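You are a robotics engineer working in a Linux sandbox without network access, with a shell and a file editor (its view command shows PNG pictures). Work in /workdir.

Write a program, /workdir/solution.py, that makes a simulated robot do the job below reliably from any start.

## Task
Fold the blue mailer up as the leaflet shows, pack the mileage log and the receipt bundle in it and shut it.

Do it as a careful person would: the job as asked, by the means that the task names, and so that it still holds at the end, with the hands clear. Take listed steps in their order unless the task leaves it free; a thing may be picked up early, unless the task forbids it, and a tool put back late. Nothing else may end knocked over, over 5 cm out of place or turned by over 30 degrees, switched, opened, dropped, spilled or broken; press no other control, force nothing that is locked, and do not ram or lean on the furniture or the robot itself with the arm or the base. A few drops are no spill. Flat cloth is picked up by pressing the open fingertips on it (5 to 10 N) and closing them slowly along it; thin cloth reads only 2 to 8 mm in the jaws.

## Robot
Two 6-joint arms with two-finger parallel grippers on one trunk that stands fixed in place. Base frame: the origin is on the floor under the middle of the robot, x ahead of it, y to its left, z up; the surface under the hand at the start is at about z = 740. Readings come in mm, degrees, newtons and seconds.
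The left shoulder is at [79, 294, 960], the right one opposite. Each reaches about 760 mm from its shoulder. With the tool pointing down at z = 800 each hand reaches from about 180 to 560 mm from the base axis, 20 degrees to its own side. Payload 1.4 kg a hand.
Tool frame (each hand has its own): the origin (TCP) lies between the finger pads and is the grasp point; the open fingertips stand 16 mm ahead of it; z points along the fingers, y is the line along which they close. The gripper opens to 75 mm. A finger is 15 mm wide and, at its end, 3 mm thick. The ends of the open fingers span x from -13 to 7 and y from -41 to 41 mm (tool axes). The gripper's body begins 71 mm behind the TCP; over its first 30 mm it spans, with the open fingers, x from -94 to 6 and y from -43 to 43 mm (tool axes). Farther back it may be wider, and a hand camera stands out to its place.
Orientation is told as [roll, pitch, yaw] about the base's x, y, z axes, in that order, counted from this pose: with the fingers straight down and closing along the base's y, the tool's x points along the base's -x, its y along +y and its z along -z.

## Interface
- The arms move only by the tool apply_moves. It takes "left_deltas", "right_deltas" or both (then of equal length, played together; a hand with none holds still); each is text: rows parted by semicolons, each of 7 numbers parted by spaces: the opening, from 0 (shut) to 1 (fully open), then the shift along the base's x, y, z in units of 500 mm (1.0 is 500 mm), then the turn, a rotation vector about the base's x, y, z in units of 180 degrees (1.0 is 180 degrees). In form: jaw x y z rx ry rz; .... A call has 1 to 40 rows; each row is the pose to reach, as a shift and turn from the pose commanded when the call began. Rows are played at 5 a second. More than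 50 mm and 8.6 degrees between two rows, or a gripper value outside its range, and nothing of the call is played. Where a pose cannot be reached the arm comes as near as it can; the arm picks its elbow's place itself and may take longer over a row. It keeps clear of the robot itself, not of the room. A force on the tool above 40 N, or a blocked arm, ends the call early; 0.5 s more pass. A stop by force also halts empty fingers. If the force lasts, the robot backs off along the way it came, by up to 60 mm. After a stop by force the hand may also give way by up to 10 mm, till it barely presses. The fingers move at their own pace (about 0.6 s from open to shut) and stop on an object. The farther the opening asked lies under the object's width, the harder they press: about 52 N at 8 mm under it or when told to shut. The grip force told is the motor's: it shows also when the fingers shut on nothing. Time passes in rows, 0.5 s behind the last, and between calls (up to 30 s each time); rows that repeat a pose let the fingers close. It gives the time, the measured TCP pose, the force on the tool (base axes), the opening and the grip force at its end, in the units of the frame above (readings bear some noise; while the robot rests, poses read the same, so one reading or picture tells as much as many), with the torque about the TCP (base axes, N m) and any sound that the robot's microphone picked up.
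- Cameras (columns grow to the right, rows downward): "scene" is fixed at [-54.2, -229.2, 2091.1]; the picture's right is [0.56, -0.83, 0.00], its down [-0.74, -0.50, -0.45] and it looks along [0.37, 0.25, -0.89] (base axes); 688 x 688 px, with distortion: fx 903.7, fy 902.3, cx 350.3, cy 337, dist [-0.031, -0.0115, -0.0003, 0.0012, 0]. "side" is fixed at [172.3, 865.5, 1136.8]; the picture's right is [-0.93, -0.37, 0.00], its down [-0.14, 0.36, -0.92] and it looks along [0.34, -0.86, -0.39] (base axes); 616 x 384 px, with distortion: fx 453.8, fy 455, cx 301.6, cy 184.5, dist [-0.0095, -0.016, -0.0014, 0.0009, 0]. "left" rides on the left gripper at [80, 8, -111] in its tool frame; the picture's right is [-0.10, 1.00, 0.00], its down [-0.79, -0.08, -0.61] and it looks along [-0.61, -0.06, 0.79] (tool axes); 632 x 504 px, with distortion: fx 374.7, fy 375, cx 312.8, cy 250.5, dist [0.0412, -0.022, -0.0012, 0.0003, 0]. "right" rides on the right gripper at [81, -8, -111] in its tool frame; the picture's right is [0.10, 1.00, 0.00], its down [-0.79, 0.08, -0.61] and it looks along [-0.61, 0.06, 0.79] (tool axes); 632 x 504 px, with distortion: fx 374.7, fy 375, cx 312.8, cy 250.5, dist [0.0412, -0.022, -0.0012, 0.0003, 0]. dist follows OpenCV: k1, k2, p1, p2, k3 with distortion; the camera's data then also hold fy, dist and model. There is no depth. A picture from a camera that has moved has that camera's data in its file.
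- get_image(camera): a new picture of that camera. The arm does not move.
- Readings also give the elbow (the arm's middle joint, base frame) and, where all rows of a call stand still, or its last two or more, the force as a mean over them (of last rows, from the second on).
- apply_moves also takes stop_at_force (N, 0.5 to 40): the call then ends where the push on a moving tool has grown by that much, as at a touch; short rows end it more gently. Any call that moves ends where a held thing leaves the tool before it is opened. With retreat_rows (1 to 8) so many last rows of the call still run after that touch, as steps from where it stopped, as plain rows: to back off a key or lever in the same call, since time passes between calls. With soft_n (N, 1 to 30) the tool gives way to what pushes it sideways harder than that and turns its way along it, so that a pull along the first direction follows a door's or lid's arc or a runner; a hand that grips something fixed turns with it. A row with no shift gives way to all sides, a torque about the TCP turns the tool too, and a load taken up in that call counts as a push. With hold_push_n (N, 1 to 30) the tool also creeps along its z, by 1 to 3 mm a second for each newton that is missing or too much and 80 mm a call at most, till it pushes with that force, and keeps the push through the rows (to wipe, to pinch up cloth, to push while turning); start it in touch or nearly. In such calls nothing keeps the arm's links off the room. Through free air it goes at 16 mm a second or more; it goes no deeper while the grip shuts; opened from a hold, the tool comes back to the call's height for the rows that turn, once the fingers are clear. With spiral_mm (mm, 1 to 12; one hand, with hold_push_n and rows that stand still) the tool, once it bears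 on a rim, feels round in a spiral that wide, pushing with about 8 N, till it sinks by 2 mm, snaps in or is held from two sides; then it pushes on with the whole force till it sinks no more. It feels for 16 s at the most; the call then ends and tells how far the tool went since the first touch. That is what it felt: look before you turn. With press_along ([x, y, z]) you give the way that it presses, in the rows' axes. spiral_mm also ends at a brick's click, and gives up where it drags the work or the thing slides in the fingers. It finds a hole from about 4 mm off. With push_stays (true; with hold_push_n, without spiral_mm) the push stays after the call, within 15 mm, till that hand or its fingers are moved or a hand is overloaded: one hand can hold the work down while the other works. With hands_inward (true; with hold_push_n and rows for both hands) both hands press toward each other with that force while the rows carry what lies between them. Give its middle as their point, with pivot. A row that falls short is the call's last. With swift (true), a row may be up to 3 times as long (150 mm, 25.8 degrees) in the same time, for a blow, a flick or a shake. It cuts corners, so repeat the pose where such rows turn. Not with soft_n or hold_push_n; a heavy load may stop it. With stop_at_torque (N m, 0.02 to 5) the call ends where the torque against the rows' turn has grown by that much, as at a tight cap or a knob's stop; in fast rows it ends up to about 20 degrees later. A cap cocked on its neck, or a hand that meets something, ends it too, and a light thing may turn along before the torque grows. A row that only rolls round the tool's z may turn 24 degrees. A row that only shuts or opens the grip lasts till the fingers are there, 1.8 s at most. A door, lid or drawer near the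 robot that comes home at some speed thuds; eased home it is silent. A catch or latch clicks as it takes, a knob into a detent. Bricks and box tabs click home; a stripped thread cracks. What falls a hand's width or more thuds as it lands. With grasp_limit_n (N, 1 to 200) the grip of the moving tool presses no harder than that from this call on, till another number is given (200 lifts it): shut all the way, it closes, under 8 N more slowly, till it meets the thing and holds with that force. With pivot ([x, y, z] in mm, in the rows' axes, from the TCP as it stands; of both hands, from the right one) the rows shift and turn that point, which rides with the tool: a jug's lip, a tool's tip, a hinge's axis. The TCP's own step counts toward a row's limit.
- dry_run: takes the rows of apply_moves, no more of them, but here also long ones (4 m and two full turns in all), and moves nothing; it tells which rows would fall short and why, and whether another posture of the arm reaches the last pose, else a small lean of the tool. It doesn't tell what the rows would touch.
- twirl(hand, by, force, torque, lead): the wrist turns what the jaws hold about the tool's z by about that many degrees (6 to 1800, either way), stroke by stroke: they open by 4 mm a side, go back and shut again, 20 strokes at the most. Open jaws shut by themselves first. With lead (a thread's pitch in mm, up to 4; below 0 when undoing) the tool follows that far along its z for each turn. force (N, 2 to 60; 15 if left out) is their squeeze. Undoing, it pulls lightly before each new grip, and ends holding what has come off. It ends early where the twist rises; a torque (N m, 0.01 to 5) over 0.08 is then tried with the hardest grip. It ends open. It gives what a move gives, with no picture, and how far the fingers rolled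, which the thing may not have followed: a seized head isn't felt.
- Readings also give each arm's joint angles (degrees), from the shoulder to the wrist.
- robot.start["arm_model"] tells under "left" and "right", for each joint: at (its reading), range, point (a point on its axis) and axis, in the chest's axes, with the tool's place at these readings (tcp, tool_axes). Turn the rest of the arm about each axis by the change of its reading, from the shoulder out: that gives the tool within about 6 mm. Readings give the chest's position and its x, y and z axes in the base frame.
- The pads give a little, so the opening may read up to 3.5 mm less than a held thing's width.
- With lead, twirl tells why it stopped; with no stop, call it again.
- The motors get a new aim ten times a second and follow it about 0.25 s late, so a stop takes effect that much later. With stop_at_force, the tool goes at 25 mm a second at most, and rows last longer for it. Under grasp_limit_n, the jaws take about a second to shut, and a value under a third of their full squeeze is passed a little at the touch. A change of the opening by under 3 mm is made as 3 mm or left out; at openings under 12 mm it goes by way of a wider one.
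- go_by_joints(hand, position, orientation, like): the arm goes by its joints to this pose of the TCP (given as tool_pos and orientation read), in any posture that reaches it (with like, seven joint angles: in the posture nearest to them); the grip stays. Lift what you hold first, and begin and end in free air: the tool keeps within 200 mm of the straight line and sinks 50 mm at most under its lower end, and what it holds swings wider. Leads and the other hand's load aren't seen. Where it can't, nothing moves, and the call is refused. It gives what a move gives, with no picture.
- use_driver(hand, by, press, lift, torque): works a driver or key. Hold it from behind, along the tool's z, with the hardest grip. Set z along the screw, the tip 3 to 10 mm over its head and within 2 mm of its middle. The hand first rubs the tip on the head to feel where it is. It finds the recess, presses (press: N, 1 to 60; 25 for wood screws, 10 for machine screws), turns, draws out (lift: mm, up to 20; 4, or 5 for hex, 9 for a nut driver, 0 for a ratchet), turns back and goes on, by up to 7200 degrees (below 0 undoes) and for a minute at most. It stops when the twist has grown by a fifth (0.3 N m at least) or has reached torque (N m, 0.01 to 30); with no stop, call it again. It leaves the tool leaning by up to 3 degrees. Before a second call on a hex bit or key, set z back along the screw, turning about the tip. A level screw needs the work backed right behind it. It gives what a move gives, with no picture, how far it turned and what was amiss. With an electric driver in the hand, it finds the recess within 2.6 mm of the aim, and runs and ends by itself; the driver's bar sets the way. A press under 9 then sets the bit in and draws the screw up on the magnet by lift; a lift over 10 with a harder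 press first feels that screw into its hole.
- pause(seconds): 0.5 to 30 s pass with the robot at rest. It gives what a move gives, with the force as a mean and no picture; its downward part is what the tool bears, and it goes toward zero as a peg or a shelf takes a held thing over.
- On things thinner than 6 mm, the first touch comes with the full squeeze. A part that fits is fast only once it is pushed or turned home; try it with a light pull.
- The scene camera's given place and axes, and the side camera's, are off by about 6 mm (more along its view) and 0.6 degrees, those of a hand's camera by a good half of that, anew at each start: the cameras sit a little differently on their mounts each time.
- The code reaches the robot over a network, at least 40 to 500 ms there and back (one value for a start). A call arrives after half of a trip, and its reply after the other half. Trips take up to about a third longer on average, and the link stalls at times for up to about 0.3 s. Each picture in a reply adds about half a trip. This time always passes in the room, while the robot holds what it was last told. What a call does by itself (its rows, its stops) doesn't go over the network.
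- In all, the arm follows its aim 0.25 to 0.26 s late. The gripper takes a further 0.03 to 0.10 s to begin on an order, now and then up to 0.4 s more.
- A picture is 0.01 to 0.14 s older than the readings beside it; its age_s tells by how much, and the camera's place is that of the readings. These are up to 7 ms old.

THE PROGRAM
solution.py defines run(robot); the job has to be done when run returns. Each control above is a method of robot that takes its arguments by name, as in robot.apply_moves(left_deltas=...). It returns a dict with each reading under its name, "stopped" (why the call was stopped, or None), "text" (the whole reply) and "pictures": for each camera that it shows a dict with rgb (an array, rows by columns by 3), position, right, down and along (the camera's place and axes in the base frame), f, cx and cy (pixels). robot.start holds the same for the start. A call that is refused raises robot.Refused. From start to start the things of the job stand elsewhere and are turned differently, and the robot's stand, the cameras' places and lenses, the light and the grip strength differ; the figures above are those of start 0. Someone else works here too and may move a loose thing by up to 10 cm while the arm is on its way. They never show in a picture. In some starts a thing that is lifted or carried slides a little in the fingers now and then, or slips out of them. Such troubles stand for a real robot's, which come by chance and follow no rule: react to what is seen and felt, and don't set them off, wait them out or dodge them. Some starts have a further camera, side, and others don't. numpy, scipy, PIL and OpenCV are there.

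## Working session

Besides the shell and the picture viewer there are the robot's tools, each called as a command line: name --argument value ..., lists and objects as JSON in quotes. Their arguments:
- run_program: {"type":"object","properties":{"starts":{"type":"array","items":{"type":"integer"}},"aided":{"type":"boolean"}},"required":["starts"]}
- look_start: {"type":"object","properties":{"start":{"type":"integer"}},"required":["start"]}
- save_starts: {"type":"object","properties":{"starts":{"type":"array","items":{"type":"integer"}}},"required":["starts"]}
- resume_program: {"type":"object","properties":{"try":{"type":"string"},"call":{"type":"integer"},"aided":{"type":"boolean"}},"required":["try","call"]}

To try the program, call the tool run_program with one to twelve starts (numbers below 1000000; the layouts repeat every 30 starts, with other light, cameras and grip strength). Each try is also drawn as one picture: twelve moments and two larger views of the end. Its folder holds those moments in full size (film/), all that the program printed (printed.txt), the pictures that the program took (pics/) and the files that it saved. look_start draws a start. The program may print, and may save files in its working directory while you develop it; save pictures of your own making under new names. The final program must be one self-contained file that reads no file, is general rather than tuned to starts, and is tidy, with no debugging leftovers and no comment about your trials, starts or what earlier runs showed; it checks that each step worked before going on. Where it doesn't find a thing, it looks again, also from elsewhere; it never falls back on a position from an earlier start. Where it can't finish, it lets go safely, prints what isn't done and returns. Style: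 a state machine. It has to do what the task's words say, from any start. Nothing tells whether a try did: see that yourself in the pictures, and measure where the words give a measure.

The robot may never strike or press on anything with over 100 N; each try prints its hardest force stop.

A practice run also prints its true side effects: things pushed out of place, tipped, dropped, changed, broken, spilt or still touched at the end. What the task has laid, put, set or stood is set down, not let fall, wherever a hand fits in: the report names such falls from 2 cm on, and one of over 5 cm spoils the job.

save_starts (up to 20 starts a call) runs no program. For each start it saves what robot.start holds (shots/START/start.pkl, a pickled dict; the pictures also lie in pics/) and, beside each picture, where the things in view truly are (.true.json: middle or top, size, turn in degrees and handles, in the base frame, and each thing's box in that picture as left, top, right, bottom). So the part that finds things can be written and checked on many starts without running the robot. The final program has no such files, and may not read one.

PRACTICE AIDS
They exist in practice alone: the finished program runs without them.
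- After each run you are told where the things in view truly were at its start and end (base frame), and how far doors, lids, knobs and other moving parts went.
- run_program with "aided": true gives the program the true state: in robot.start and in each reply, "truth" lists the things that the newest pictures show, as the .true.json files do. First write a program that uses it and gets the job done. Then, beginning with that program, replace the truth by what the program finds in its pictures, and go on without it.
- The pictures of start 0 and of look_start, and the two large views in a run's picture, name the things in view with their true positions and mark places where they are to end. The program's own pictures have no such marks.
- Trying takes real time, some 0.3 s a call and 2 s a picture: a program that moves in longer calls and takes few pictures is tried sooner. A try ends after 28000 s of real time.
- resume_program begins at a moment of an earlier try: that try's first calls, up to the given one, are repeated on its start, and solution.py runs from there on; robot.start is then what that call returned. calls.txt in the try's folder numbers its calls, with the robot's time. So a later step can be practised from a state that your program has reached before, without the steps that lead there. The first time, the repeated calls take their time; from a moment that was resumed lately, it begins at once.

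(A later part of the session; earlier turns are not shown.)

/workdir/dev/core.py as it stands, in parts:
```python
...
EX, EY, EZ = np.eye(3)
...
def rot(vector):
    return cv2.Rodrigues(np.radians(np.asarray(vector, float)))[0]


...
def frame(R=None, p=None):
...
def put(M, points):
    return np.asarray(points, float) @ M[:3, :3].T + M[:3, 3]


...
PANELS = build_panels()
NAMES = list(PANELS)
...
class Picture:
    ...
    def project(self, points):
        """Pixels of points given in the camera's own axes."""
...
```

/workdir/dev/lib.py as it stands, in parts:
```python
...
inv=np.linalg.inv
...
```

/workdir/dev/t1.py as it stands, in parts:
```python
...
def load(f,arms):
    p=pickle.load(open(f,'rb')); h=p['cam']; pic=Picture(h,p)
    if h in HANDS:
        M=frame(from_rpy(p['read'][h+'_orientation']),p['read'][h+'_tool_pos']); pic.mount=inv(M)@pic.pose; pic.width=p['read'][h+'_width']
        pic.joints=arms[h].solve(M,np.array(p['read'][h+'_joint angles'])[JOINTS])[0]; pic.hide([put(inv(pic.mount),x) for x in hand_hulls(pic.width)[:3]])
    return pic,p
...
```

```bash
cd /workdir; cat src/d_rig.py; cat dev/dv.py; cat dev/exp.py; cat dev/mk.py; cat dev/sheet.py
```

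```text
# ---------------------------------------------------------------- the robot

FULL_WIDTH = 75.0
# pose: where the tool truly is to be; width: the opening in mm; loads: pairs of a force that it exerts and where.
Way = namedtuple('Way', 'pose width loads', defaults=(None, ()))


def aim(place, z, x=None, y=None, at=TIP):
    """Tool pose with its point `at` on a place, pointing along z, its x or y as near as can be to the one given."""
    z = unit(z)
    y = unit(np.cross(z, x if y is None else np.cross(y, z)))
    R = np.array([np.cross(y, z), y, z]).T
    return frame(R, np.asarray(place, float) - R @ at)


def pad(finger, width):
    """The end of one finger's pad in the tool's frame."""
    return TIP + [0, finger * width / 2, 0]


class Rig:
    """Moves the hands to true poses and keeps the belief up to date."""

    def __init__(self, robot):
        self.robot, self.reading = robot, robot.start
        chest = np.array(robot.start['chest position'], float).round()
        self.arms = {hand: Arm(robot.start['arm_model'][hand], chest) for hand in HANDS}
        self.belief = Belief(self.arms)
        self.told = {hand: self.read_pose(hand) for hand in HANDS}
        self.told_joints = {hand: self.joints(hand) for hand in HANDS}
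        self.told_width = {hand: min(FULL_WIDTH, self.width(hand)) for hand in HANDS}
        self.goal = {hand: Way(self.tool(hand), self.told_width[hand]) for hand in HANDS}

    def read_pose(self, hand):
        return frame(from_rpy(self.reading[hand + '_orientation']), self.reading[hand + '_tool_pos'])

    def joints(self, hand):
        return self.arms[hand].solve(self.read_pose(hand), np.array(self.reading[hand + '_joint angles'])[JOINTS])[0]

    def width(self, hand):
        return self.reading[hand + '_width']

    def tool(self, hand):
        return self.belief.tool(hand, self.joints(hand))

    def order_for(self, hand, way, near):
        """The joint angles to command so that the soft arm comes to lie as the way asks."""
        q, error = self.belief.joints_for(hand, way.pose, near)
        if error > 2:
            raise Trouble(f'the {hand} hand cannot reach {way.pose[:3, 3].round()}')
        return q + sum(self.arms[hand].give(q, force, at) for force, at in way.loads)

    def move(self, step=12, turn=5, hold=0, grip=None, **paths):
        """Takes one hand or both through lists of ways, by at most `step` mm and `turn` degrees a row."""
        rows = {hand: [] for hand in paths}
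        last = {hand: (self.told[hand], self.told_width[hand], self.told_joints[hand]) for hand in paths}
        for i in range(max(map(len, paths.values()))):
            ahead = {}
            for hand, ways in paths.items():
                way = ways[min(i, len(ways) - 1)]
                q = self.order_for(hand, way, last[hand][2])
                ahead[hand] = (self.arms[hand].forward(q), last[hand][1] if way.width is None else way.width, q)
            gaps = np.array([apart(last[hand][0], ahead[hand][0]) for hand in paths]) / [step, turn]
            count = max(1, math.ceil(gaps.max() - 1e-6))
            for hand in paths:
                (A, a, qa), (B, b, qb) = last[hand], ahead[hand]
                rows[hand] += [(between(A, B, s), a + s * (b - a), qa + s * (qb - qa))
                               for s in np.arange(1, count + 1) / count]
            last = ahead
        for hand in paths:
            rows[hand] += rows[hand][-1:] * hold
            self.goal[hand] = paths[hand][-1]._replace(width=last[hand][1])
        for first in range(0, len(rows[hand]), 40):
            self.play({hand: rows[hand][first:first + 40] for hand in paths}, grip)

    def play(self, rows, grip):
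        call = {} if grip is None else {'grasp_limit_n': grip}
        for hand, part in rows.items():
            told = self.told[hand]
            call[hand + '_deltas'] = ';'.join(
                ' '.join(f'{v:.6f}' for v in (min(1, max(0, width / FULL_WIDTH)), *(pose[:3, 3] - told[:3, 3]) / 500,
                                              *rotvec(pose[:3, :3] @ told[:3, :3].T) / 180))
                for pose, width, _ in part)
        self.reading = self.robot.apply_moves(**call)
        for hand, part in rows.items():
            self.told[hand], self.told_width[hand], self.told_joints[hand] = part[-1]
        if self.reading['stopped'] or 'out of reach' in self.reading['text']:
            for hand in rows:
                self.told[hand], self.told_joints[hand] = self.read_pose(hand), self.joints(hand)
                self.goal[hand] = Way(self.tool(hand), self.told_width[hand])
            raise Trouble(f'a move was cut short: {self.reading["stopped"] or "out of reach"}')

    def picture(self, camera):
        picture = Picture(camera, self.robot.get_image(camera=camera)['pictures'][camera])
        if camera in HANDS:
            picture.mount = inv(self.read_pose(camera)) @ picture.pose
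            picture.joints, picture.width = self.joints(camera), self.width(camera)
        back = inv(self.belief.camera(picture))
        for hand in HANDS:
            hulls = hand_hulls(self.width(hand))[:3 if hand == camera else None]
            picture.hide([put(back @ self.tool(hand), hull) for hull in hulls], 15 if camera in HANDS else 7)
        return picture

from core import *
import pickle,os,time
np.set_printoptions(precision=1,suppress=True,linewidth=200)
def short(n): return ''.join(w[0] for w in n.split())
class Spy:
    """logs truth and odd texts"""
    def __init__(s,robot): s.robot=robot; s.Refused=robot.Refused; s.start=robot.start; s.truth={}; s.fresh=[]; s.take(robot.start,True)
    def take(s,r,quiet=False):
        if r.get('truth'):
            s.fresh=[t['name'].replace('blue mailer ','') for t in r['truth']]; s.truth.update(zip(s.fresh,r['truth']))
        if 'left_tool_pos' in r:
            s.r=r; extra=[l[:150] for l in r['text'].split('\n') if l and not l.startswith(('t:','left_','right_','chest','left joints','right joints'))]
            if extra and not quiet: print('   >>',r['t'],extra)
        return r
    def __getattr__(s,n):
        f=getattr(s.robot,n); return lambda **k:s.take(f(**k))
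    def angles(s):
        m=s.truth['blue mailer']
        return f"box {m['centre'][:2]} {m['yaw']+90:.0f} tilt {m['tilt']} "+' '.join(f"{short(n)}={s.truth[n]['now']:.0f}" for n in CREASES if n in s.fresh and abs(s.truth[n]['now'])>.6)
def overlay(b,pic):
    im=np.ascontiguousarray(pic.rgb[...,::-1]); im=(255*(im/255.)**.8).astype(np.uint8)
    e,_=b.edges(pic,b.camera(pic),b.mailer(),b.angles())
    for u in e.pixels: cv2.circle(im,tuple(np.round(u*8).astype(int)),8,(0,255,255),-1,cv2.LINE_AA,3)
    return im
class Dev(Rig):
    def __init__(s,robot):
        s.n=0; s.spy=Spy(robot); super().__init__(s.spy)
    def picture(s,camera,tag=''):
        import copy
        pic=super().picture(camera); s.n+=1
        rec=dict(cam=camera,tag=tag,rgb=pic.rgb,position=pic.pose[:3,3],right=pic.pose[:3,0],down=pic.pose[:3,1],along=pic.pose[:3,2],f=pic.focal[0],fy=pic.focal[1],cx=pic.centre[0],cy=pic.centre[1],dist=pic.dist,
                 read={k:v for k,v in s.reading.items() if k not in('pictures','truth','text')},truth=dict(s.spy.truth),fresh=s.spy.fresh,x=s.belief.x.copy(),cov=s.belief.cov.copy(),hidden=np.packbits(pic.hidden))
        pickle.dump(rec,open(f'snap_{s.n:03d}_{camera}.pkl','wb')); return pic
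    def snap(s,tag,*cams):
        for c in cams or('side',):
            r=s.spy.get_image(camera=c); s.n+=1
            pickle.dump(dict(r['pictures'][c],cam=c,tag=tag,read={k:v for k,v in s.reading.items() if k not in('pictures','truth','text')},truth=dict(s.spy.truth),fresh=s.spy.fresh,x=s.belief.x.copy(),cov=s.belief.cov.copy()),open(f'snap_{s.n:03d}_{c}.pkl','wb'))
        print(f"[{tag}] t={s.reading['t']:.0f}",s.spy.angles())
    def say(s,tag,h=None,at=TIP):
        o=''
        if h:
            B=s.belief.mailer(); o=f"tip {put(inv(B)@s.tool(h),at)} F {B[:3,:3].T@np.array(s.reading.get(h+'_mean force',s.reading[h+'_ft_force']))} w {s.width(h)} g {s.reading[h+'_gripper_force']}"
        print(f' {tag}',s.spy.angles(),o)
    def take(s,r): s.reading=r
    def trust(s):
        for n in CREASES:
            if n in s.spy.truth: s.belief.expect(n,s.spy.truth[n]['now'],1)
    def save(s): pickle.dump((s.belief.x,s.belief.cov,s.told,s.told_joints,s.told_width,s.goal),open('state_%d.pkl'%round(s.reading['t']*10),'wb'))
    def travel(s,**ways):
        paths={}
        for h,w in ways.items():
            qa=s.told_joints[h]; qb=s.order_for(h,w._replace(loads=()),qa); n=max(1,int(np.abs(qb-qa).max()/6))
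            paths[h]=[Way(s.belief.tool(h,qa+(qb-qa)*u),w.width) for u in np.arange(1,n+1)/n]
        s.move(step=40,turn=8,**paths)
    def park(s,h): return Way(aim([270,SIDE[h]*430,950],-EZ,x=[-cos(30),-SIDE[h]*sin(30),0]),75)
    def calibrate(s):
        b=s.belief; s.travel(left=s.park('left'),right=s.park('right')); s.move(left=[s.goal['left']],hold=2)
        pic=s.picture('scene'); b.x[b.PLACE],sc=find_blank(pic,pic.pose,(100,600),(-300,500),np.arange(-60,61,3)); b.see_mailer(pic,8)
        for h in HANDS:
            sg=SIDE[h]
            for p,z,x in(((10,sg*20,170),(0,-sg*.15,-1),(-.3,sg,0)),((30,sg*70,110),(.1,-sg*.1,-1),(-1,sg*.3,0)),((-10,sg*30,90),(0,-sg*.5,-1),(0,sg,0))):
                B=b.mailer()
                for k in (0,.2,.4,.6):
                    w=Way(B@aim(p,np.array(z)+[.4*k,-sg*k,0],x=x),75)
                    if b.joints_for(h,w.pose,s.told_joints[h])[1]<.2: break
                s.travel(**{h:w}); s.move(**{h:[w]},hold=1); pic=s.picture(h); b.see_fingertips(pic); d,m=b.see_mailer(pic,45)
            print(h,d.sum(),m.sum(),b.x[b.PLACE],b.x[b.OFFSETS[h]],b.x[b.MOUNT[h]][:3],'lag',s.told[h][:3,3]-s.read_pose(h)[:3,3])
            s.move(**{h:[Way(frame(p=[0,0,80])@w.pose)]},step=40); s.travel(**{h:s.park(h)})

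def lifted(w,dz): return Way(frame(p=[0,0,dz])@w.pose,w.width)
def pry(g,h,hinge,out,length,cam,top=40,press=24,Ft=2.5,back=11,mode='limit'):
    """one-handed: inner finger pins the card just inside the crease, outer pad takes the edge."""
    b=g.belief; hinge=np.array([*hinge,0.]); out=np.array([*out,0.]); cam=np.array([*cam,0.])
    def way(a,inside,gap=0,press=0,under=0):
        B=b.mailer(); edge=hinge+(length+gap)*(out*cos(a)+EZ*sin(a))+.3*EZ; inner=hinge-inside*out+CARD*EZ; d=unit(edge-inner); w=norm(edge-inner)
        z=-unit(EZ-d*d[2]); f=-np.sign(np.cross(z,cam)@d)
        up=(EZ*cos(a)-out*sin(a))*(min(Ft,Ft*a/14) if a>0 else -2 if press else 0)
        return Way(B@aim(inner,z,x=cam,at=pad(f,w)),min(75,w-under),[(B[:3,:3]@[0,0,-press],pad(f,w)),(B[:3,:3]@up,pad(-f,w))])
    gap=min(9,75-length-back); w0=way(0,back,gap)
    g.travel(**{h:lifted(w0,80)}); g.move(**{h:[lifted(w0,15)]},hold=1)
    d,m=b.see_mailer(g.picture(h))
    g.move(**{h:[way(0,back,gap),way(0,back,gap,press)]},step=8,hold=1)
    def sq(lim): g.move(**{h:[way(0,back,0,press)._replace(width=0)]},grip=lim,hold=5); g.say('squeezed %d'%lim,h); return g.width(h)
    end=3
    if mode=='probe':
        w=sq(12)
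        for i in range(2): g.take(g.spy.pause(seconds=1.5)); g.say('wait',h)
        sq(16)
        for u in(4,7,10):
            g.move(**{h:[way(0,back-u+2,0,press)._replace(width=w-u)]},grip=200,hold=1); g.say(u,h); g.take(g.spy.pause(seconds=1.5)); g.say('wait',h)
        g.move(**{h:[way(0,back,gap,5),lifted(w0,30)]}); return
    if mode=='limit':
        w=sq(13); end=w+1-length
        g.move(**{h:[way(a,end,0,press)._replace(width=0) for a in np.arange(5,top+1,5)]},turn=8); g.say('top',h)
    if mode=='steps':
        w=sq(10); inside=w+1-length; A=np.arange(0,top+1,5)
        g.move(**{h:[way(a,inside-2-3.2*int(a/12),0,press,3) for a in A]},turn=8,grip=200); g.say('top',h)
    g.snap('up',h)
    g.move(**{h:[way(top*.8,end,8,press),way(top*.5,end,16,8),lifted(way(top*.5,end,16),60)]},turn=4,step=15,grip=200); g.snap('end',h); g.trust(); b.loosen(b.PLACE,[2,2,.7])
def hold(g,h,p,F=20,lean=30):
    s=SIDE[h]; B=g.belief.mailer(); w=Way(B@aim([*p,3],[0,-s*sin(lean),-cos(lean)],x=-EX),0)
    g.travel(**{h:lifted(w,90)}); g.move(**{h:[lifted(w,10)]},step=20); g.move(**{h:[w,w._replace(loads=[(-F*EZ,TIP)])]},step=8,hold=1)
def unhold(g,h):
    w=g.goal[h]; g.move(**{h:[lifted(w,0),lifted(w,90)]},step=15); g.travel(**{h:g.park(h)})
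from dv import *
def run(robot):
    g=Dev(robot); g.calibrate(); b=g.belief
    pry(g,'left',(-WALL_X,40),(-1,0),55,(0,1),mode='probe',back=14)
    pry(g,'left',(-WALL_X,40),(-1,0),55,(0,1),mode='limit',back=8,press=30,top=35)
    pry(g,'left',(WALL_X,91),(1,0),52.5,(0,1),mode='steps',back=16,top=30)
    pry(g,'left',(-WALL_X,40),(-1,0),55,(0,1),mode='steps',back=14,top=45)
    g.travel(left=g.park('left'))
    hold(g,'right',(-5,-140),20)
    h='left'
    def at(a,r=42):
        B=b.mailer(); lean=max(8,15-a/10); d=np.array([-cos(a),0,sin(a)]); n=np.array([sin(a),0,cos(a)])
        return Way(B@aim(np.array([-WALL_X,35,1.5])+r*d-3*n,[sin(lean),0,-cos(lean)],x=EY),0)
    w=at(3,62); g.travel(left=lifted(w,80)); g.move(left=[w,at(3,50)]); g.snap('under',h); p=3
    for a in list(range(15,181,15))+[190,200]:
        g.move(left=[at(x) for x in np.arange(p+5,a+1,5)],step=5,hold=3); g.snap('',h) if a in(90,180) else g.spy.get_image(camera='side'); g.say(a,h); p=a
    for a in range(180,59,-20):
        g.move(left=[at(x) for x in np.arange(p-5,a-1,-5)],step=5,hold=3); g.spy.get_image(camera='side'); g.say(a,h); p=a
    g.snap('end',h,'side')
import glob
src=''.join(open(f).read() for f in sorted(glob.glob('/workdir/src/[a-z]_*.py')))
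open('/workdir/dev/core.py','w').write(src)
import sys,glob,pickle,cv2,numpy as np,os
def sheet(run,cams=None,sel=None,cols=3,w=632,out='/workdir/pics/v.png',crop=True):
    sys.path.insert(0,'/workdir/dev'); from lib import camT,proj,ap,inv
    ims=[]
    for f in sorted(glob.glob(run+'/snap_*.pkl')):
        n=int(os.path.basename(f).split('_')[1]); 
        if sel and not(sel[0]<=n<=sel[1]): continue
        p=pickle.load(open(f,'rb'))
        if cams and p['cam'] not in cams: continue
        im=np.ascontiguousarray(p['rgb'][...,::-1]); h=int(w*.8)
        if p['cam'] in('left','right'): im=cv2.resize(im[::-1,::-1],(w,h),interpolation=cv2.INTER_AREA)
        else:
            c=np.array(p['truth']['blue mailer']['centre'])+[0,0,40] if 'blue mailer' in p['truth'] else np.array([320,130,780.])
            Pc=ap(inv(camT(p)),c); u=proj(p,Pc); half=230*p['f']/Pc[2]; k=w/2/half
            im=cv2.warpAffine(im,np.array([[k,0,w/2-k*u[0]],[0,k,h/2-k*u[1]]]),(w,h),flags=cv2.INTER_CUBIC)
        im=np.ascontiguousarray(im)
        im=(255*(im/255.)**.8).astype(np.uint8)
        cv2.putText(im,f"{n} {p['cam']} {p['tag']}",(4,18),0,.55,(0,0,0),3);cv2.putText(im,f"{n} {p['cam']} {p['tag']}",(4,18),0,.55,(0,255,255),1)
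        ims.append(im)
    while len(ims)%cols: ims.append(ims[0]*0)
    cv2.imwrite(out,np.vstack([np.hstack(ims[i:i+cols]) for i in range(0,len(ims),cols)]))
if __name__=='__main__':
    import argparse; a=argparse.ArgumentParser(); a.add_argument('-r',default=None); a.add_argument('-c',default=''); a.add_argument('-s',type=int,nargs=2); a.add_argument('-n',type=int,default=3); a.add_argument('-w',type=int,default=500)
    a=a.parse_args(); run=sorted(glob.glob('/workdir/runs/'+(a.r or '')+'*'))[-1]; print(run)
    sheet(run,a.c.split(',') if a.c else None,a.s,a.n,a.w)
```

View /workdir/start0/pics/000_scene.png

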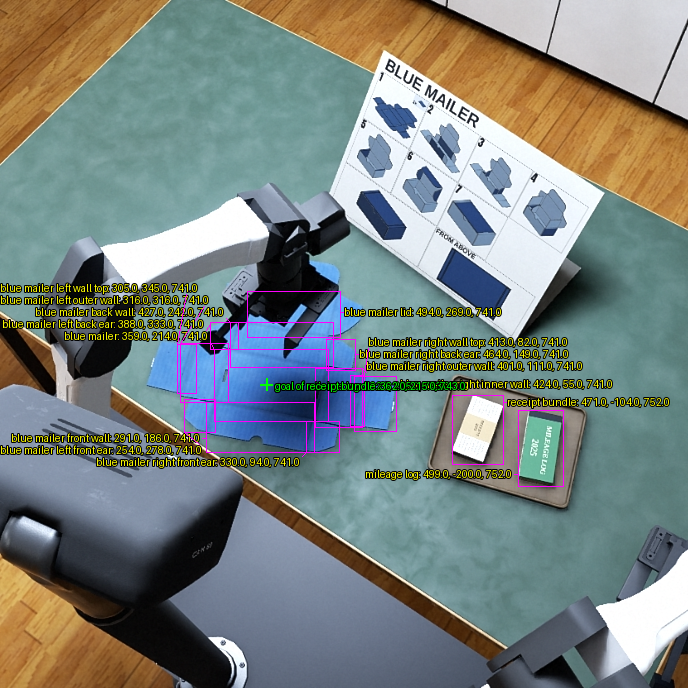

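```bash
cd /workdir; cat runs/019_start27/log.txt; python3 -c "
import json
d=json.load(open('shots/27/pics/000_scene.true.json'))
print(json.dumps(d)[:6000])"; ls pics
```

```text
left 145 145 [362.3  91.3  -7.5] [ 0.3 -0.7  1.6  1.5 -0.1  0.1] [-1.1 -0.9 -9.5] lag [ 0.9 -1.8  2. ]
right 140 140 [369.3  93.2  -6.9] [ 1.1 -1.9  2.7 -2.   0.9 -1.1] [ 1.8 -3.1  9.5] lag [-0.2  2.   3.9]
 squeezed 12 box [377.0, 93.0] -8 tilt 0  tip [-74.2  39.1  -1.1] F [-0.4 -0.1 24. ] w 67.5 g 7.6
 wait box [377.0, 93.0] -8 tilt 0  tip [-74.2  39.1  -1.1] F [-0.4  0.2 24.1] w 67.5 g 7.4
 wait box [377.0, 93.0] -8 tilt 0  tip [-74.2  39.1  -1.1] F [-0.6  0.1 24.4] w 67.5 g 7.5
 squeezed 16 box [377.0, 93.0] -8 tilt 0  tip [-74.1  39.3  -1.2] F [ 0.9 -0.8 23.9] w 67.2 g 15.0
 4 box [377.0, 93.0] -8 tilt 0  tip [-75.4  38.5  -0.9] F [-1.2  0.2 23.3] w 65.9 g 14.7
 wait box [377.0, 93.0] -8 tilt 0  tip [-75.2  39.1  -0.9] F [ 0.2 -0.4 23.9] w 65.6 g 13.9
 7 box [377.0, 93.0] -8 tilt 0  tip [-75.9  38.6  -1.1] F [ 0.8 -0.9 25. ] w 64.0 g 18.1
 wait box [377.0, 93.0] -8 tilt 0  tip [-76.   38.6  -1.1] F [ 0.8 -0.7 24.6] w 64.0 g 17.2
 10 box [378.0, 93.0] -8 tilt 0 low=1 tip [-78.3  38.2  -0.5] F [ 1.5 -0.4 23.8] w 58.1 g 0.2
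 wait box [378.0, 93.0] -8 tilt 0 low=1 tip [-78.3  38.3  -0.6] F [ 0.4 -0.5 24.7] w 58.1 g 0.9
 squeezed 13 box [379.0, 93.0] -8 tilt 0 fw=1 low=1 tip [-81.7  40.5  -4.7] F [ 0.1 -0.2 27.2] w 58.1 g 14.3
 top box [379.0, 93.0] -8 tilt 0 fw=34 low=1 tip [-67.9  39.6  13.5] F [-1.6 -1.3 27.2] w 55.1 g 8.0
[up] t=90 box [379.0, 93.0] -8 tilt 0 fw=33 low=1
[end] t=93 box [379.0, 93.0] -8 tilt 0 fw=9
 squeezed 10 box [379.0, 93.0] -8 tilt 0 fw=9 tip [70.1 86.4 -1.6] F [-1.5 -0.5 23. ] w 65.9 g 6.3
 top box [380.0, 93.0] -8 tilt 0 fw=9 tip [55.7 86.7  7.3] F [ 2.2 -1.8 20.8] w 52.7 g 0.0
[up] t=106 box [380.0, 93.0] -8 tilt 0 fw=9
[end] t=109 box [379.0, 93.0] -8 tilt 0 fw=9
 squeezed 10 box [378.0, 93.0] -8 tilt 0 fw=9 tip [-75.6  41.6  -1. ] F [-0.2 -0.4 23.4] w 63.7 g 19.7
 top box [380.0, 92.0] -8 tilt 0 fw=54 tip [-63.1  40.1  19.7] F [-2.1 -0.7 21.6] w 50.2 g 5.5
[up] t=123 box [380.0, 92.0] -8 tilt 0 fw=54
[end] t=126 box [380.0, 92.0] -8 tilt 0 fw=19
[under] t=150 box [380.0, 92.0] -8 tilt 0 fw=19
 15 box [380.0, 92.0] -8 tilt 0 fw=22 tip [-97.   36.    4.7] F [-2.  -0.9 -1. ] w 0.0 g 37.8
 30 box [380.0, 92.0] -8 tilt 1 fw=31 tip [-93.5  35.7  15.8] F [-2.  -0.7 -1.7] w 0.0 g 37.1
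 45 box [380.0, 92.0] -8 tilt 3 fw=36 rlw=1 rwt=2 tip [-91.6  35.1  24.9] F [-2.5 -1.  -1.9] w 0.0 g 36.8
 60 box [381.0, 92.0] -8 tilt 3 fw=44 bw=-1 rlw=2 rwt=3 tip [-86.9  35.1  32.9] F [-4.9  0.  -0.5] w 0.0 g 37.4
 75 box [383.0, 92.0] -9 tilt 3 fw=48 bw=-1 rlw=2 rwt=3 riw=1 tip [-81.4  36.5  36.6] F [-4.6  0.3 -0.7] w 0.0 g 37.2
[] t=162 box [389.0, 91.0] -11 tilt 3 fw=50 rlw=1 rwt=3 riw=1
 90 box [389.0, 91.0] -11 tilt 3 fw=50 rlw=1 rwt=3 riw=1 tip [-72.8  40.   37.4] F [-4.2  0.  -0.5] w 0.0 g 37.4
 105 box [395.0, 90.0] -13 tilt 3 fw=50 rlw=1 rwt=2 riw=1 tip [-66.1  42.9  36.8] F [-4.8  1.1  0.1] w 0.0 g 37.8
 120 box [399.0, 89.0] -15 tilt 1 fw=52 bw=2 rlw=1 row=1 riw=1 tip [-60.5  45.1  33.8] F [-5.9  2.3  0.5] w 0.0 g 36.8
 135 box [406.0, 86.0] -18 tilt 0 fw=51 bw=3 rbe=1 rlw=1 riw=1 tip [-52.8  48.4  30. ] F [-5.6  1.3  2. ] w 0.0 g 37.2
 150 box [415.0, 82.0] -21 tilt 0 fw=39 bw=4 rbe=1 rlw=1 riw=1 tip [-48.2  52.   22.3] F [-5.6  2.2  1.6] w 0.0 g 37.0
 165 box [423.0, 78.0] -25 tilt 0 fw=27 bw=5 rbe=1 rlw=1 riw=1 tip [-43.   55.3  13. ] F [-5.5  2.4  2.4] w 0.0 g 36.8
[] t=174 box [426.0, 76.0] -26 tilt 0 fw=16 bw=5 rbe=1 rlw=1 riw=1
 180 box [426.0, 76.0] -26 tilt 0 fw=16 bw=5 rbe=1 rlw=1 riw=1 tip [-44.3  56.8   3.2] F [-5.6  2.4  3.6] w 0.0 g 37.2
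 190 box [426.0, 76.0] -26 tilt 0 fw=14 bw=5 rbe=1 rlw=1 riw=1 tip [-44.5  56.7   1.4] F [-6.5  2.3  8.1] w 0.0 g 36.6
 200 box [426.0, 76.0] -26 tilt 0 fw=14 bw=5 rbe=1 rlw=1 riw=1 tip [-44.5  56.7   0.6] F [-6.6  1.9 13.3] w 0.0 g 37.2
 180 box [426.0, 76.0] -26 tilt 0 fw=14 bw=5 rbe=1 rlw=1 riw=1 tip [-44.2  56.6   2. ] F [-4.6  1.9  2.1] w 0.0 g 37.3
 160 box [426.0, 76.0] -26 tilt 0 fw=27 bw=5 rbe=1 rlw=1 riw=1 tip [-40.   54.3  13.2] F [-2.5  1.4  0.1] w 0.0 g 37.0
 140 box [426.0, 76.0] -26 tilt 3 fw=36 bw=3 rbe=1 rlw=1 row=2 rwt=1 riw=1 tip [-36.   49.9  26.8] F [ 0.6  0.7 -0.4] w 0.0 g 37.3
 120 box [426.0, 76.0] -26 tilt 4 fw=27 bw=3 rbe=1 rlw=1 row=2 rwt=2 riw=1 tip [-32.3  38.8  39. ] F [ 1.8 -0.8 -0.3] w 0.0 g 37.4
 100 box [426.0, 76.0] -26 tilt 4 fw=27 bw=3 rbe=1 rlw=1 row=2 rwt=2 riw=1 tip [-41.9  36.7  43.1] F [ 1.6 -0.9 -0.7] w 0.0 g 36.8
 80 box [426.0, 76.0] -26 tilt 4 fw=27 bw=3 rbe=1 rlw=1 row=2 rwt=2 riw=1 tip [-57.9  35.5  41.4] F [ 1.4 -0.6 -0.3] w 0.0 g 37.3
 60 box [426.0, 76.0] -26 tilt 4 fw=27 bw=3 l=3 rbe=1 rlw=1 row=2 rwt=2 riw=1 tip [-72.   35.9  35.2] F [ 1.8 -0.6 -0.5] w 0.0 g 37.1
[end] t=193 box [426.0, 76.0] -26 tilt 4 fw=27 bw=3 l=3 rbe=1 rlw=1 row=2 rwt=2 riw=1
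{"time_s": 0.0, "things": [{"name": "blue mailer", "centre": [377.0, 93.0, 741.0], "size": [166.0, 93.0, 3.0], "yaw": -98.0, "tilt": 0, "foot_top_z": [740.0, 743.0], "box": [405, 321, 466, 414]}, {"name": "mileage log", "centre": [536.0, -284.0, 752.0], "size": [112.0, 52.0, 16.0], "yaw": -127.0, "tilt": 0, "foot_top_z": [744.0, 760.0], "box": [275, 128, 332, 200]}, {"name": "blue mailer inside", "top": [381.0, 93.0, 743.0], "size": [122.0, 66.0], "yaw": -98.0}, {"name": "receipt bundle", "centre": [461.0, -219.0, 752.0], "size": [100.0, 50.0, 16.0], "yaw": -136.0, "tilt": 0, "foot_top_z": [744.0, 760.0], "box": [325, 160, 382, 225]}, {"name": "blue mailer front wall", "centre": [304.0, 103.0, 741.0], "moves": "turns", "axis": [0.13, 0.99, 0.0], "pivot": [331.0, 99.0, 741.0], "now": 0.0, "shut_open": [90.0, 0.0], "box": [464, 366, 499, 410]}, {"name": "blue mailer right front ear", "centre": [292.0, 4.0, 741.0], "handles": [[294.0, -11.0, 741.0]], "moves": "turns", "axis": [-0.99, 0.13, 0.0], "pivot": [293.0, 24.0, 741.0], "now": -0.0, "shut_open": [90.0, 0.0]}, {"name": "blue mailer right outer wall", "centre": [362.0, -17.0, 741.0], "moves": "turns", "axis": [-0.99, 0.13, 0.0], "pivot": [366.0, 11.0, 741.0], "now": -0.0, "shut_open": [90.0, 0.0]}, {"name": "blue mailer left front ear", "centre": [319.0, 202.0, 741.0], "handles": [[324.0, 216.0, 741.0]], "moves": "turns", "axis": [0.99, -0.13, 0.0], "pivot": [314.0, 182.0, 741.0], "now": -0.0, "shut_open": [90.0, 0.0], "box": [468, 408, 498, 435]}, {"name": "blue mailer back wall", "centre": [451.0, 83.0, 741.0], "moves": "turns", "axis": [-0.13, -0.99, 0.0], "pivot": [423.0, 87.0, 741.0], "now": -0.0, "shut_open": [90.0, 0.0], "box": [371, 317, 410, 414]}, {"name": "blue mailer left outer wall", "centre": [392.0, 203.0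, 741.0], "moves": "turns", "axis": [0.99, -0.13, 0.0], "pivot": [388.0, 176.0, 741.0], "now": -0.0, "shut_open": [90.0, 0.0], "box": [410, 411, 469, 448]}, {"name": "blue mailer right wall top", "centre": [358.0, -47.0, 741.0], "moves": "turns", "axis": [-0.99, 0.13, 0.0], "pivot": [359.0, -44.0, 741.0], "now": -0.0, "shut_open": [90.0, 0.0], "box": [404, 276, 456, 281]}, {"name": "blue mailer right back ear", "centre": [436.0, -15.0, 741.0], "handles": [[430.0, -29.0, 741.0]], "moves": "turns", "axis": [-0.99, 0.13, 0.0], "pivot": [441.0, 4.0, 741.0], "now": 0.0, "shut_open": [90.0, 0.0], "box": [373, 292, 399, 318]}, {"name": "blue mailer left wall top", "centre": [396.0, 234.0, 741.0], "moves": "turns", "axis": [0.99, -0.13, 0.0], "pivot": [396.0, 230.0, 741.0], "now": -0.0, "shut_open": [90.0, 0.0], "box": [413, 445, 467, 451]}, {"name": "blue mailer right inner wall", "centre": [354.0, -77.0, 741.0], "handles": [[352.0, -96.0, 741.0]], "moves": "turns", "axis": [-0.99, 0.13, 0.0], "pivot": [358.0, -51.0, 741.0], "now": -0.0, "shut_open": [90.0, 0.0], "box": [404, 245, 456, 279]}, {"name": "blue mailer left back ear", "centre": [462.0, 183.0, 741.0], "handles": [[461.0, 197.0, 741.0]], "moves": "turns", "axis": [0.99, -0.13, 0.0], "pivot": [462.0, 162.0, 741.0], "now": 0.0, "shut_open": [90.0, 0.0], "box": [378, 411, 409, 438]}, {"name": "blue mailer left inner wall", "centre": [400.0, 264.0, 741.0], "handles": [[403.0, 283.0, 741.0]], "moves": "turns", "axis": [0.99, -0.13, 0.0], "pivot": [397.0, 237.0, 741.0], "now": -0.0, "shut_open": [90.0, 0.0], "box": [414, 449, 467, 485]}]}
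avg.png
leaf.png
sheet0.png
sheet12.png
sheet18.png
sheet24.png
sheet6.png
v.png
```

View /workdir/pics/leaf.png

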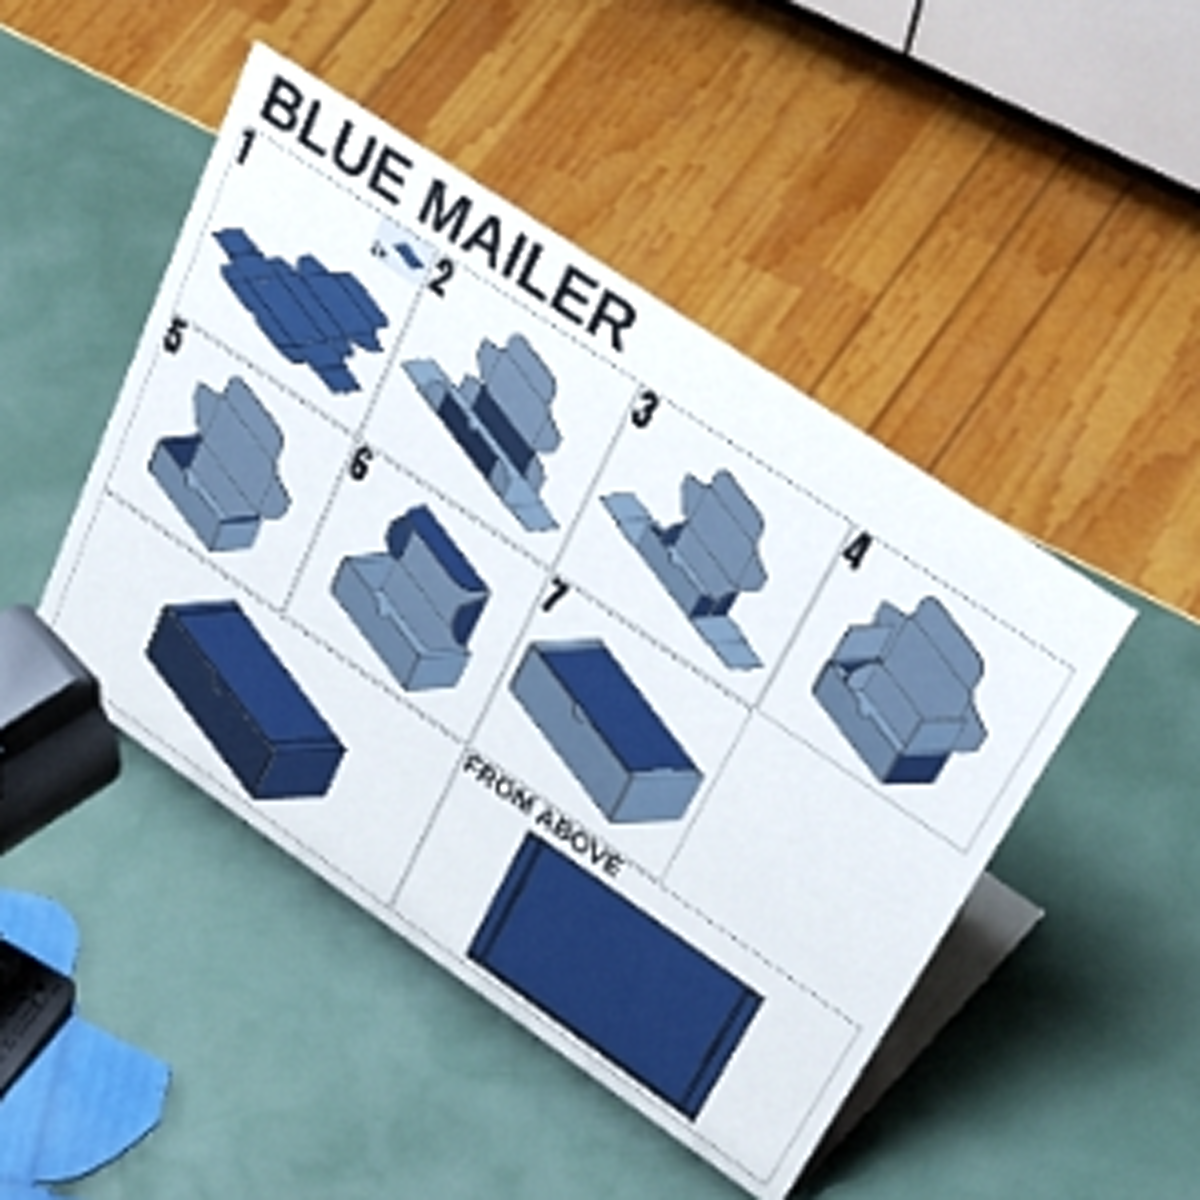

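```bash
cd /workdir/dev; python3 - <<'E'
from core import *
im=np.full((900,900,3),255,np.uint8)
for k,n in enumerate(NAMES):
    o=PANELS[n].outline
    p=np.c_[450-o[:,1]*2,550-o[:,0]*2].astype(np.int32)
    cv2.fillPoly(im,[p],(230,200,160)); cv2.polylines(im,[p],True,(0,0,0),1)
for v in range(-200,201,50):
    cv2.putText(im,str(v),(450-v*2-12,890),0,.4,(0,0,200)); cv2.putText(im,str(v),(2,550-v*2),0,.4,(0,0,200))
cv2.imwrite('../pics/v.png',im[40:,:])
E
cat ../runs/019_start27/calls.txt | head -5; ls ../runs/019_start27 | head -30; python3 -c "
import json
d=json.load(open('/workdir/shots/0/pics/000_scene.true.json'))
for t in d['things']: print(t['name'],t.get('shut_open'),t.get('handles'))"
```

```text
1 2.8 s apply_moves
2 4.0 s apply_moves
3 4.3 s get_image
4 9.1 s apply_moves
5 10.1 s apply_moves
calls.txt
film
film.png
log.txt
pics
printed.txt
snap_001_scene.pkl
snap_002_left.pkl
snap_003_left.pkl
snap_004_left.pkl
snap_005_right.pkl
snap_006_right.pkl
snap_007_right.pkl
snap_008_left.pkl
snap_009_left.pkl
snap_010_left.pkl
snap_011_left.pkl
snap_012_left.pkl
snap_013_left.pkl
snap_014_left.pkl
snap_015_left.pkl
snap_016_left.pkl
snap_017_left.pkl
snap_018_left.pkl
snap_019_left.pkl
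snap_020_left.pkl
snap_021_left.pkl
snap_022_side.pkl
solution.py
blue mailer None None
mileage log None None
blue mailer inside None None
receipt bundle None None
blue mailer front wall [90.0, 0.0] None
blue mailer back wall [90.0, 0.0] None
blue mailer right outer wall [90.0, 0.0] None
blue mailer right front ear [90.0, 0.0] [[339.0, 82.0, 741.0]]
blue mailer left outer wall [90.0, 0.0] None
blue mailer right back ear [90.0, 0.0] [[466.0, 134.0, 741.0]]
blue mailer left front ear [90.0, 0.0] [[252.0, 293.0, 741.0]]
blue mailer right wall top [90.0, 0.0] None
blue mailer left back ear [90.0, 0.0] [[379.0, 346.0, 741.0]]
blue mailer left wall top [90.0, 0.0] None
blue mailer right inner wall [90.0, 0.0] [[431.0, 37.0, 741.0]]
blue mailer lid [90.0, 0.0] None
```

View /workdir/pics/v.png

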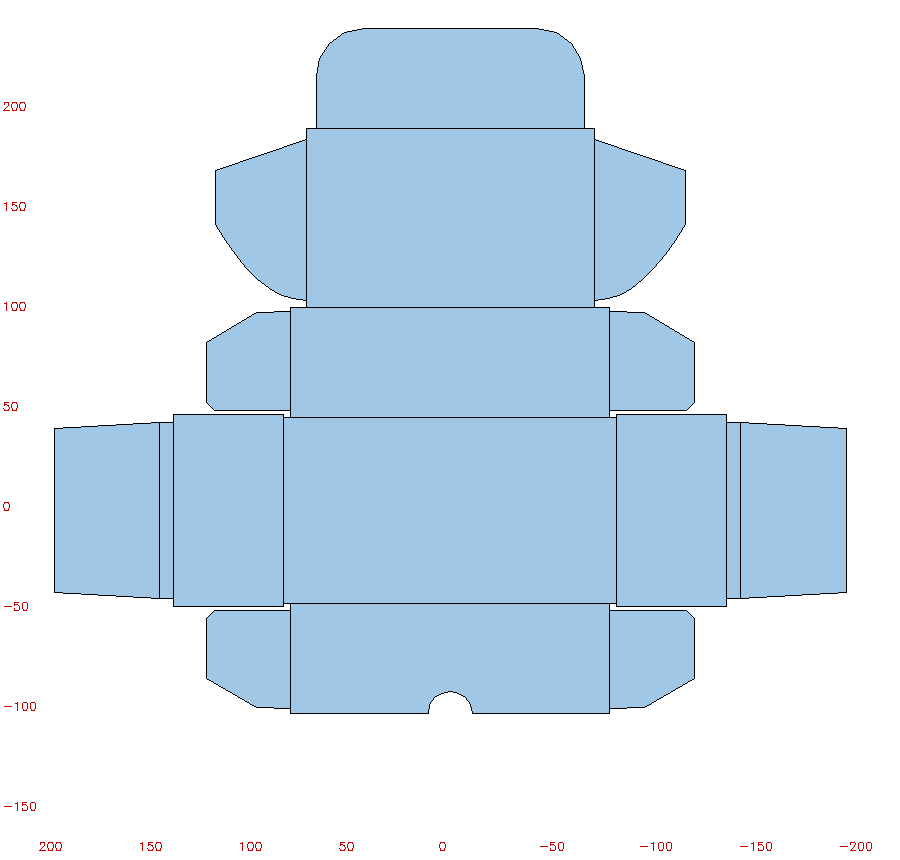

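```bash
cd /workdir/dev; python3 - <<'E'
from core import *
import json,glob,pickle
for n in range(30):
    T={}
    for f in glob.glob(f'../shots/{n}/pics/*.true.json'):
        for t in json.load(open(f))['things']: T[t['name']]=t
    m=T['blue mailer']; yaw=(m['yaw']+90+90)%180-90; B=frame(rot(EZ*yaw),m['centre'])
    s=f"{n:2d} box {m['centre'][0]:4.0f} {m['centre'][1]:4.0f} {yaw:4.0f} dR {norm(put(B,[0,-70,0])[:2]-[60,-300]):4.0f} dLwing {norm(put(B,[156,110,0])[:2]-[60,300]):4.0f}"
    for k in('mileage log','receipt bundle'):
        if k in T: c=T[k]['centre']; s+=f" | {c[0]:4.0f} {c[1]:4.0f} y{T[k]['yaw']:5.0f} box {put(inv(B),c)[:2].round()}"
    print(s, 'side' if glob.glob(f'../shots/{n}/pics/*side*') else '')
E
ls ../pics; cat rect.py
```

```text
 0 box  359  214   22 dR  554 dLwing  409 |  499 -200 y -160 box [ -25. -436.] |  471 -104 y -169 box [ -15. -337.] side
 1 box  264  173  -11 dR  447 dLwing  381 |  350 -213 y -119 box [ 158. -362.] |  266 -159 y -128 box [  65. -326.] side
 2 box  271   93   15 dR  398 dLwing  339 |  469 -384 y -115 box [  68. -512.] |  381 -336 y -124 box [  -5. -443.] side
 3 box  390  187   14 dR  544 dLwing  456 |  455 -292 y -152 box [ -53. -480.] |  415 -201 y -161 box [ -70. -383.] side
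 4 box  269   81   28 dR  400 dLwing  299 |  377 -315 y  174 box [ -91. -400.] |  394 -216 y  165 box [ -29. -321.] side
 5 box  296  148   34 dR  477 dLwing  305 |  379 -169 y   -4 box [-108. -309.] |  365 -268 y  -13 box [-175. -383.] side
 6 box  276  177    7 dR  465 dLwing  357 |  407 -218 y   10 box [  82. -408.] |  417 -318 y    1 box [  80. -508.] side
 7 box  392  230   28 dR  594 dLwing  430 |  460 -196 y -175 box [-140. -408.] |  458  -96 y  176 box [ -95. -319.] side
 8 box  240   17  -12 dR  299 dLwing  412 |  404 -377 y -123 box [ 242. -351.] |  325 -316 y -132 box [ 152. -308.] side
 9 box  334  235  -24 dR  531 dLwing  462 |  305 -260 y -172 box [ 175. -464.] |  298 -160 y  179 box [ 128. -375.] side
10 box  243  183   33 dR  478 dLwing  261 |  364 -192 y -113 box [-103. -380.] |  274 -148 y -122 box [-154. -294.] side
11 box  358  183   33 dR  541 dLwing  374 |  468 -152 y   28 box [ -90. -341.] |  508 -244 y   19 box [-107. -440.] side
12 box  392   59   -6 dR  435 dLwing  520 |  505 -246 y  102 box [ 144. -292.] |  605 -232 y   93 box [ 242. -267.] side
13 box  295   96  -23 dR  391 dLwing  452 |  427 -276 y   10 box [ 267. -291.] |  438 -375 y    1 box [ 316. -378.] side
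14 box  242  129  -15 dR  397 dLwing  376 |  301 -246 y   58 box [ 154. -347.] |  381 -306 y   49 box [ 247. -384.] side
15 box  291  132  -21 dR  421 dLwing  433 |  395 -170 y -111 box [ 205. -245.] |  305 -128 y -120 box [ 106. -238.] side
16 box  379  -19   27 dR  413 dLwing  435 |  396 -375 y  102 box [-146. -325.] |  495 -360 y   93 box [ -51. -356.] side
17 box  277  133  -28 dR  414 dLwing  431 |  271 -155 y   58 box [ 130. -257.] |  351 -214 y   49 box [ 228. -272.] side
18 box  243  121    5 dR  399 dLwing  334 |  384 -210 y  105 box [ 112. -342.] |  483 -191 y   96 box [ 212. -332.] side
19 box  253  153   -1 dR  428 dLwing  353 |  266 -293 y  123 box [  21. -446.] |  353 -244 y  114 box [ 107. -395.] side
20 box  389  226   34 dR  595 dLwing  410 |  447 -178 y  111 box [-178. -367.] |  543 -149 y  102 box [ -82. -397.] side
21 box  259  240   15 dR  520 dLwing  333 |  419 -141 y  174 box [  56. -409.] |  437  -43 y  165 box [  99. -319.] side
22 box  277   63    0 dR  365 dLwing  394 |  375 -273 y   90 box [  98. -336.] |  475 -280 y   81 box [ 198. -343.] side
23 box  269  270   28 dR  563 dLwing  327 |  300  -77 y   20 box [-136. -321.] |  327 -173 y   11 box [-157. -418.] side
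24 box  250  293    0 dR  556 dLwing  361 |  322  -94 y    3 box [  72. -387.] |  320 -194 y   -6 box [  70. -487.] side
25 box  244  129    1 dR  404 dLwing  343 |  391 -274 y    5 box [ 140. -406.] |  393 -374 y   -4 box [ 140. -506.] side
26 box  305   40    6 dR  370 dLwing  411 |  389 -369 y -180 box [  41. -416.] |  396 -269 y  171 box [  58. -317.] side
27 box  377   93   -8 dR  446 dLwing  501 |  536 -284 y -127 box [ 210. -351.] |  461 -219 y -136 box [ 127. -297.] side
28 box  359  185   14 dR  523 dLwing  425 |  508 -163 y    8 box [  60. -374.] |  514 -262 y   -1 box [  42. -471.] side
29 box  325   24   -6 dR  362 dLwing  469 |  409 -327 y  -48 box [ 120. -340.] |  331 -390 y  -57 box [  49. -411.] side
avg.png
leaf.png
sheet0.png
sheet12.png
sheet18.png
sheet24.png
sheet6.png
v.png
from lib import *
def rect(p,C,x0,x1,y0,y1,k=5,z=3):
    X,Y=np.meshgrid(np.arange(x1,x0,-1/k),np.arange(y1,y0,-1/k),indexing='ij')
    u=proj(p,ap(inv(C),np.stack([X,Y,0*X+z],-1))).astype(np.float32)
    im=cv2.remap(np.ascontiguousarray(p['rgb'][...,::-1]),u[...,0],u[...,1],cv2.INTER_CUBIC)
    return im
def grid(im,x0,x1,y0,y1,k,st=20):
    for x in range(int(np.ceil(x0/st))*st,x1,st):
        r=int((x1-x)*k); cv2.line(im,(0,r),(im.shape[1],r),(0,0,255),1); cv2.putText(im,str(x),(2,r-2),0,.45,(0,0,0),1)
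    for y in range(int(np.ceil(y0/st))*st,y1,st):
        c=int((y1-y)*k); cv2.line(im,(c,0),(c,im.shape[0]),(0,0,255),1); cv2.putText(im,str(y),(c+2,12),0,.45,(0,0,0),1)
    return im
if __name__=='__main__':
    B=T(rz(22.3),[359,213.7,740]); ims=[]
    for n in (1,2):
        p=pickle.load(open(f'/workdir/runs/004_start0/snap_{n:03d}_left.pkl','rb'))
        a=(-110,250,-210,210); ims.append(grid(rect(p,inv(B)@camT(p),*a,k=2.3),*a,2.3))
    cv2.imwrite('/workdir/pics/v.png',np.hstack(ims))
```

```bash
cd /workdir/dev; cat > top.py <<'E'
from core import *
import pickle,sys
def top(n,k=.3):
    s=pickle.load(open(f'../shots/{n}/start.pkl','rb')); p=Picture('scene',s['pictures']['scene'])
    X,Y=np.meshgrid(np.arange(800,0,-1/k),np.arange(550,-520,-1/k),indexing='ij')
    u=p.project(put(inv(p.pose),np.dstack([X,Y,0*X+742]))).astype(np.float32)
    im=cv2.remap(np.ascontiguousarray(p.rgb[...,::-1]),u[...,0],u[...,1],cv2.INTER_LINEAR)
    for x in(200,400,600): cv2.line(im,(0,int((800-x)*k)),(8,int((800-x)*k)),(0,0,255),1); cv2.line(im,(int(550*k)-4,int((800-x)*k)),(int(550*k)+4,int((800-x)*k)),(0,0,255),1)
    cv2.putText(im,str(n),(2,14),0,.5,(0,0,255),2)
    return im
ims=[top(n) for n in range(30)]
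cv2.imwrite('../pics/v.png',np.vstack([np.hstack(ims[i:i+5]) for i in range(0,30,5)]))
E
python3 top.py
```

```text
(no output)
```

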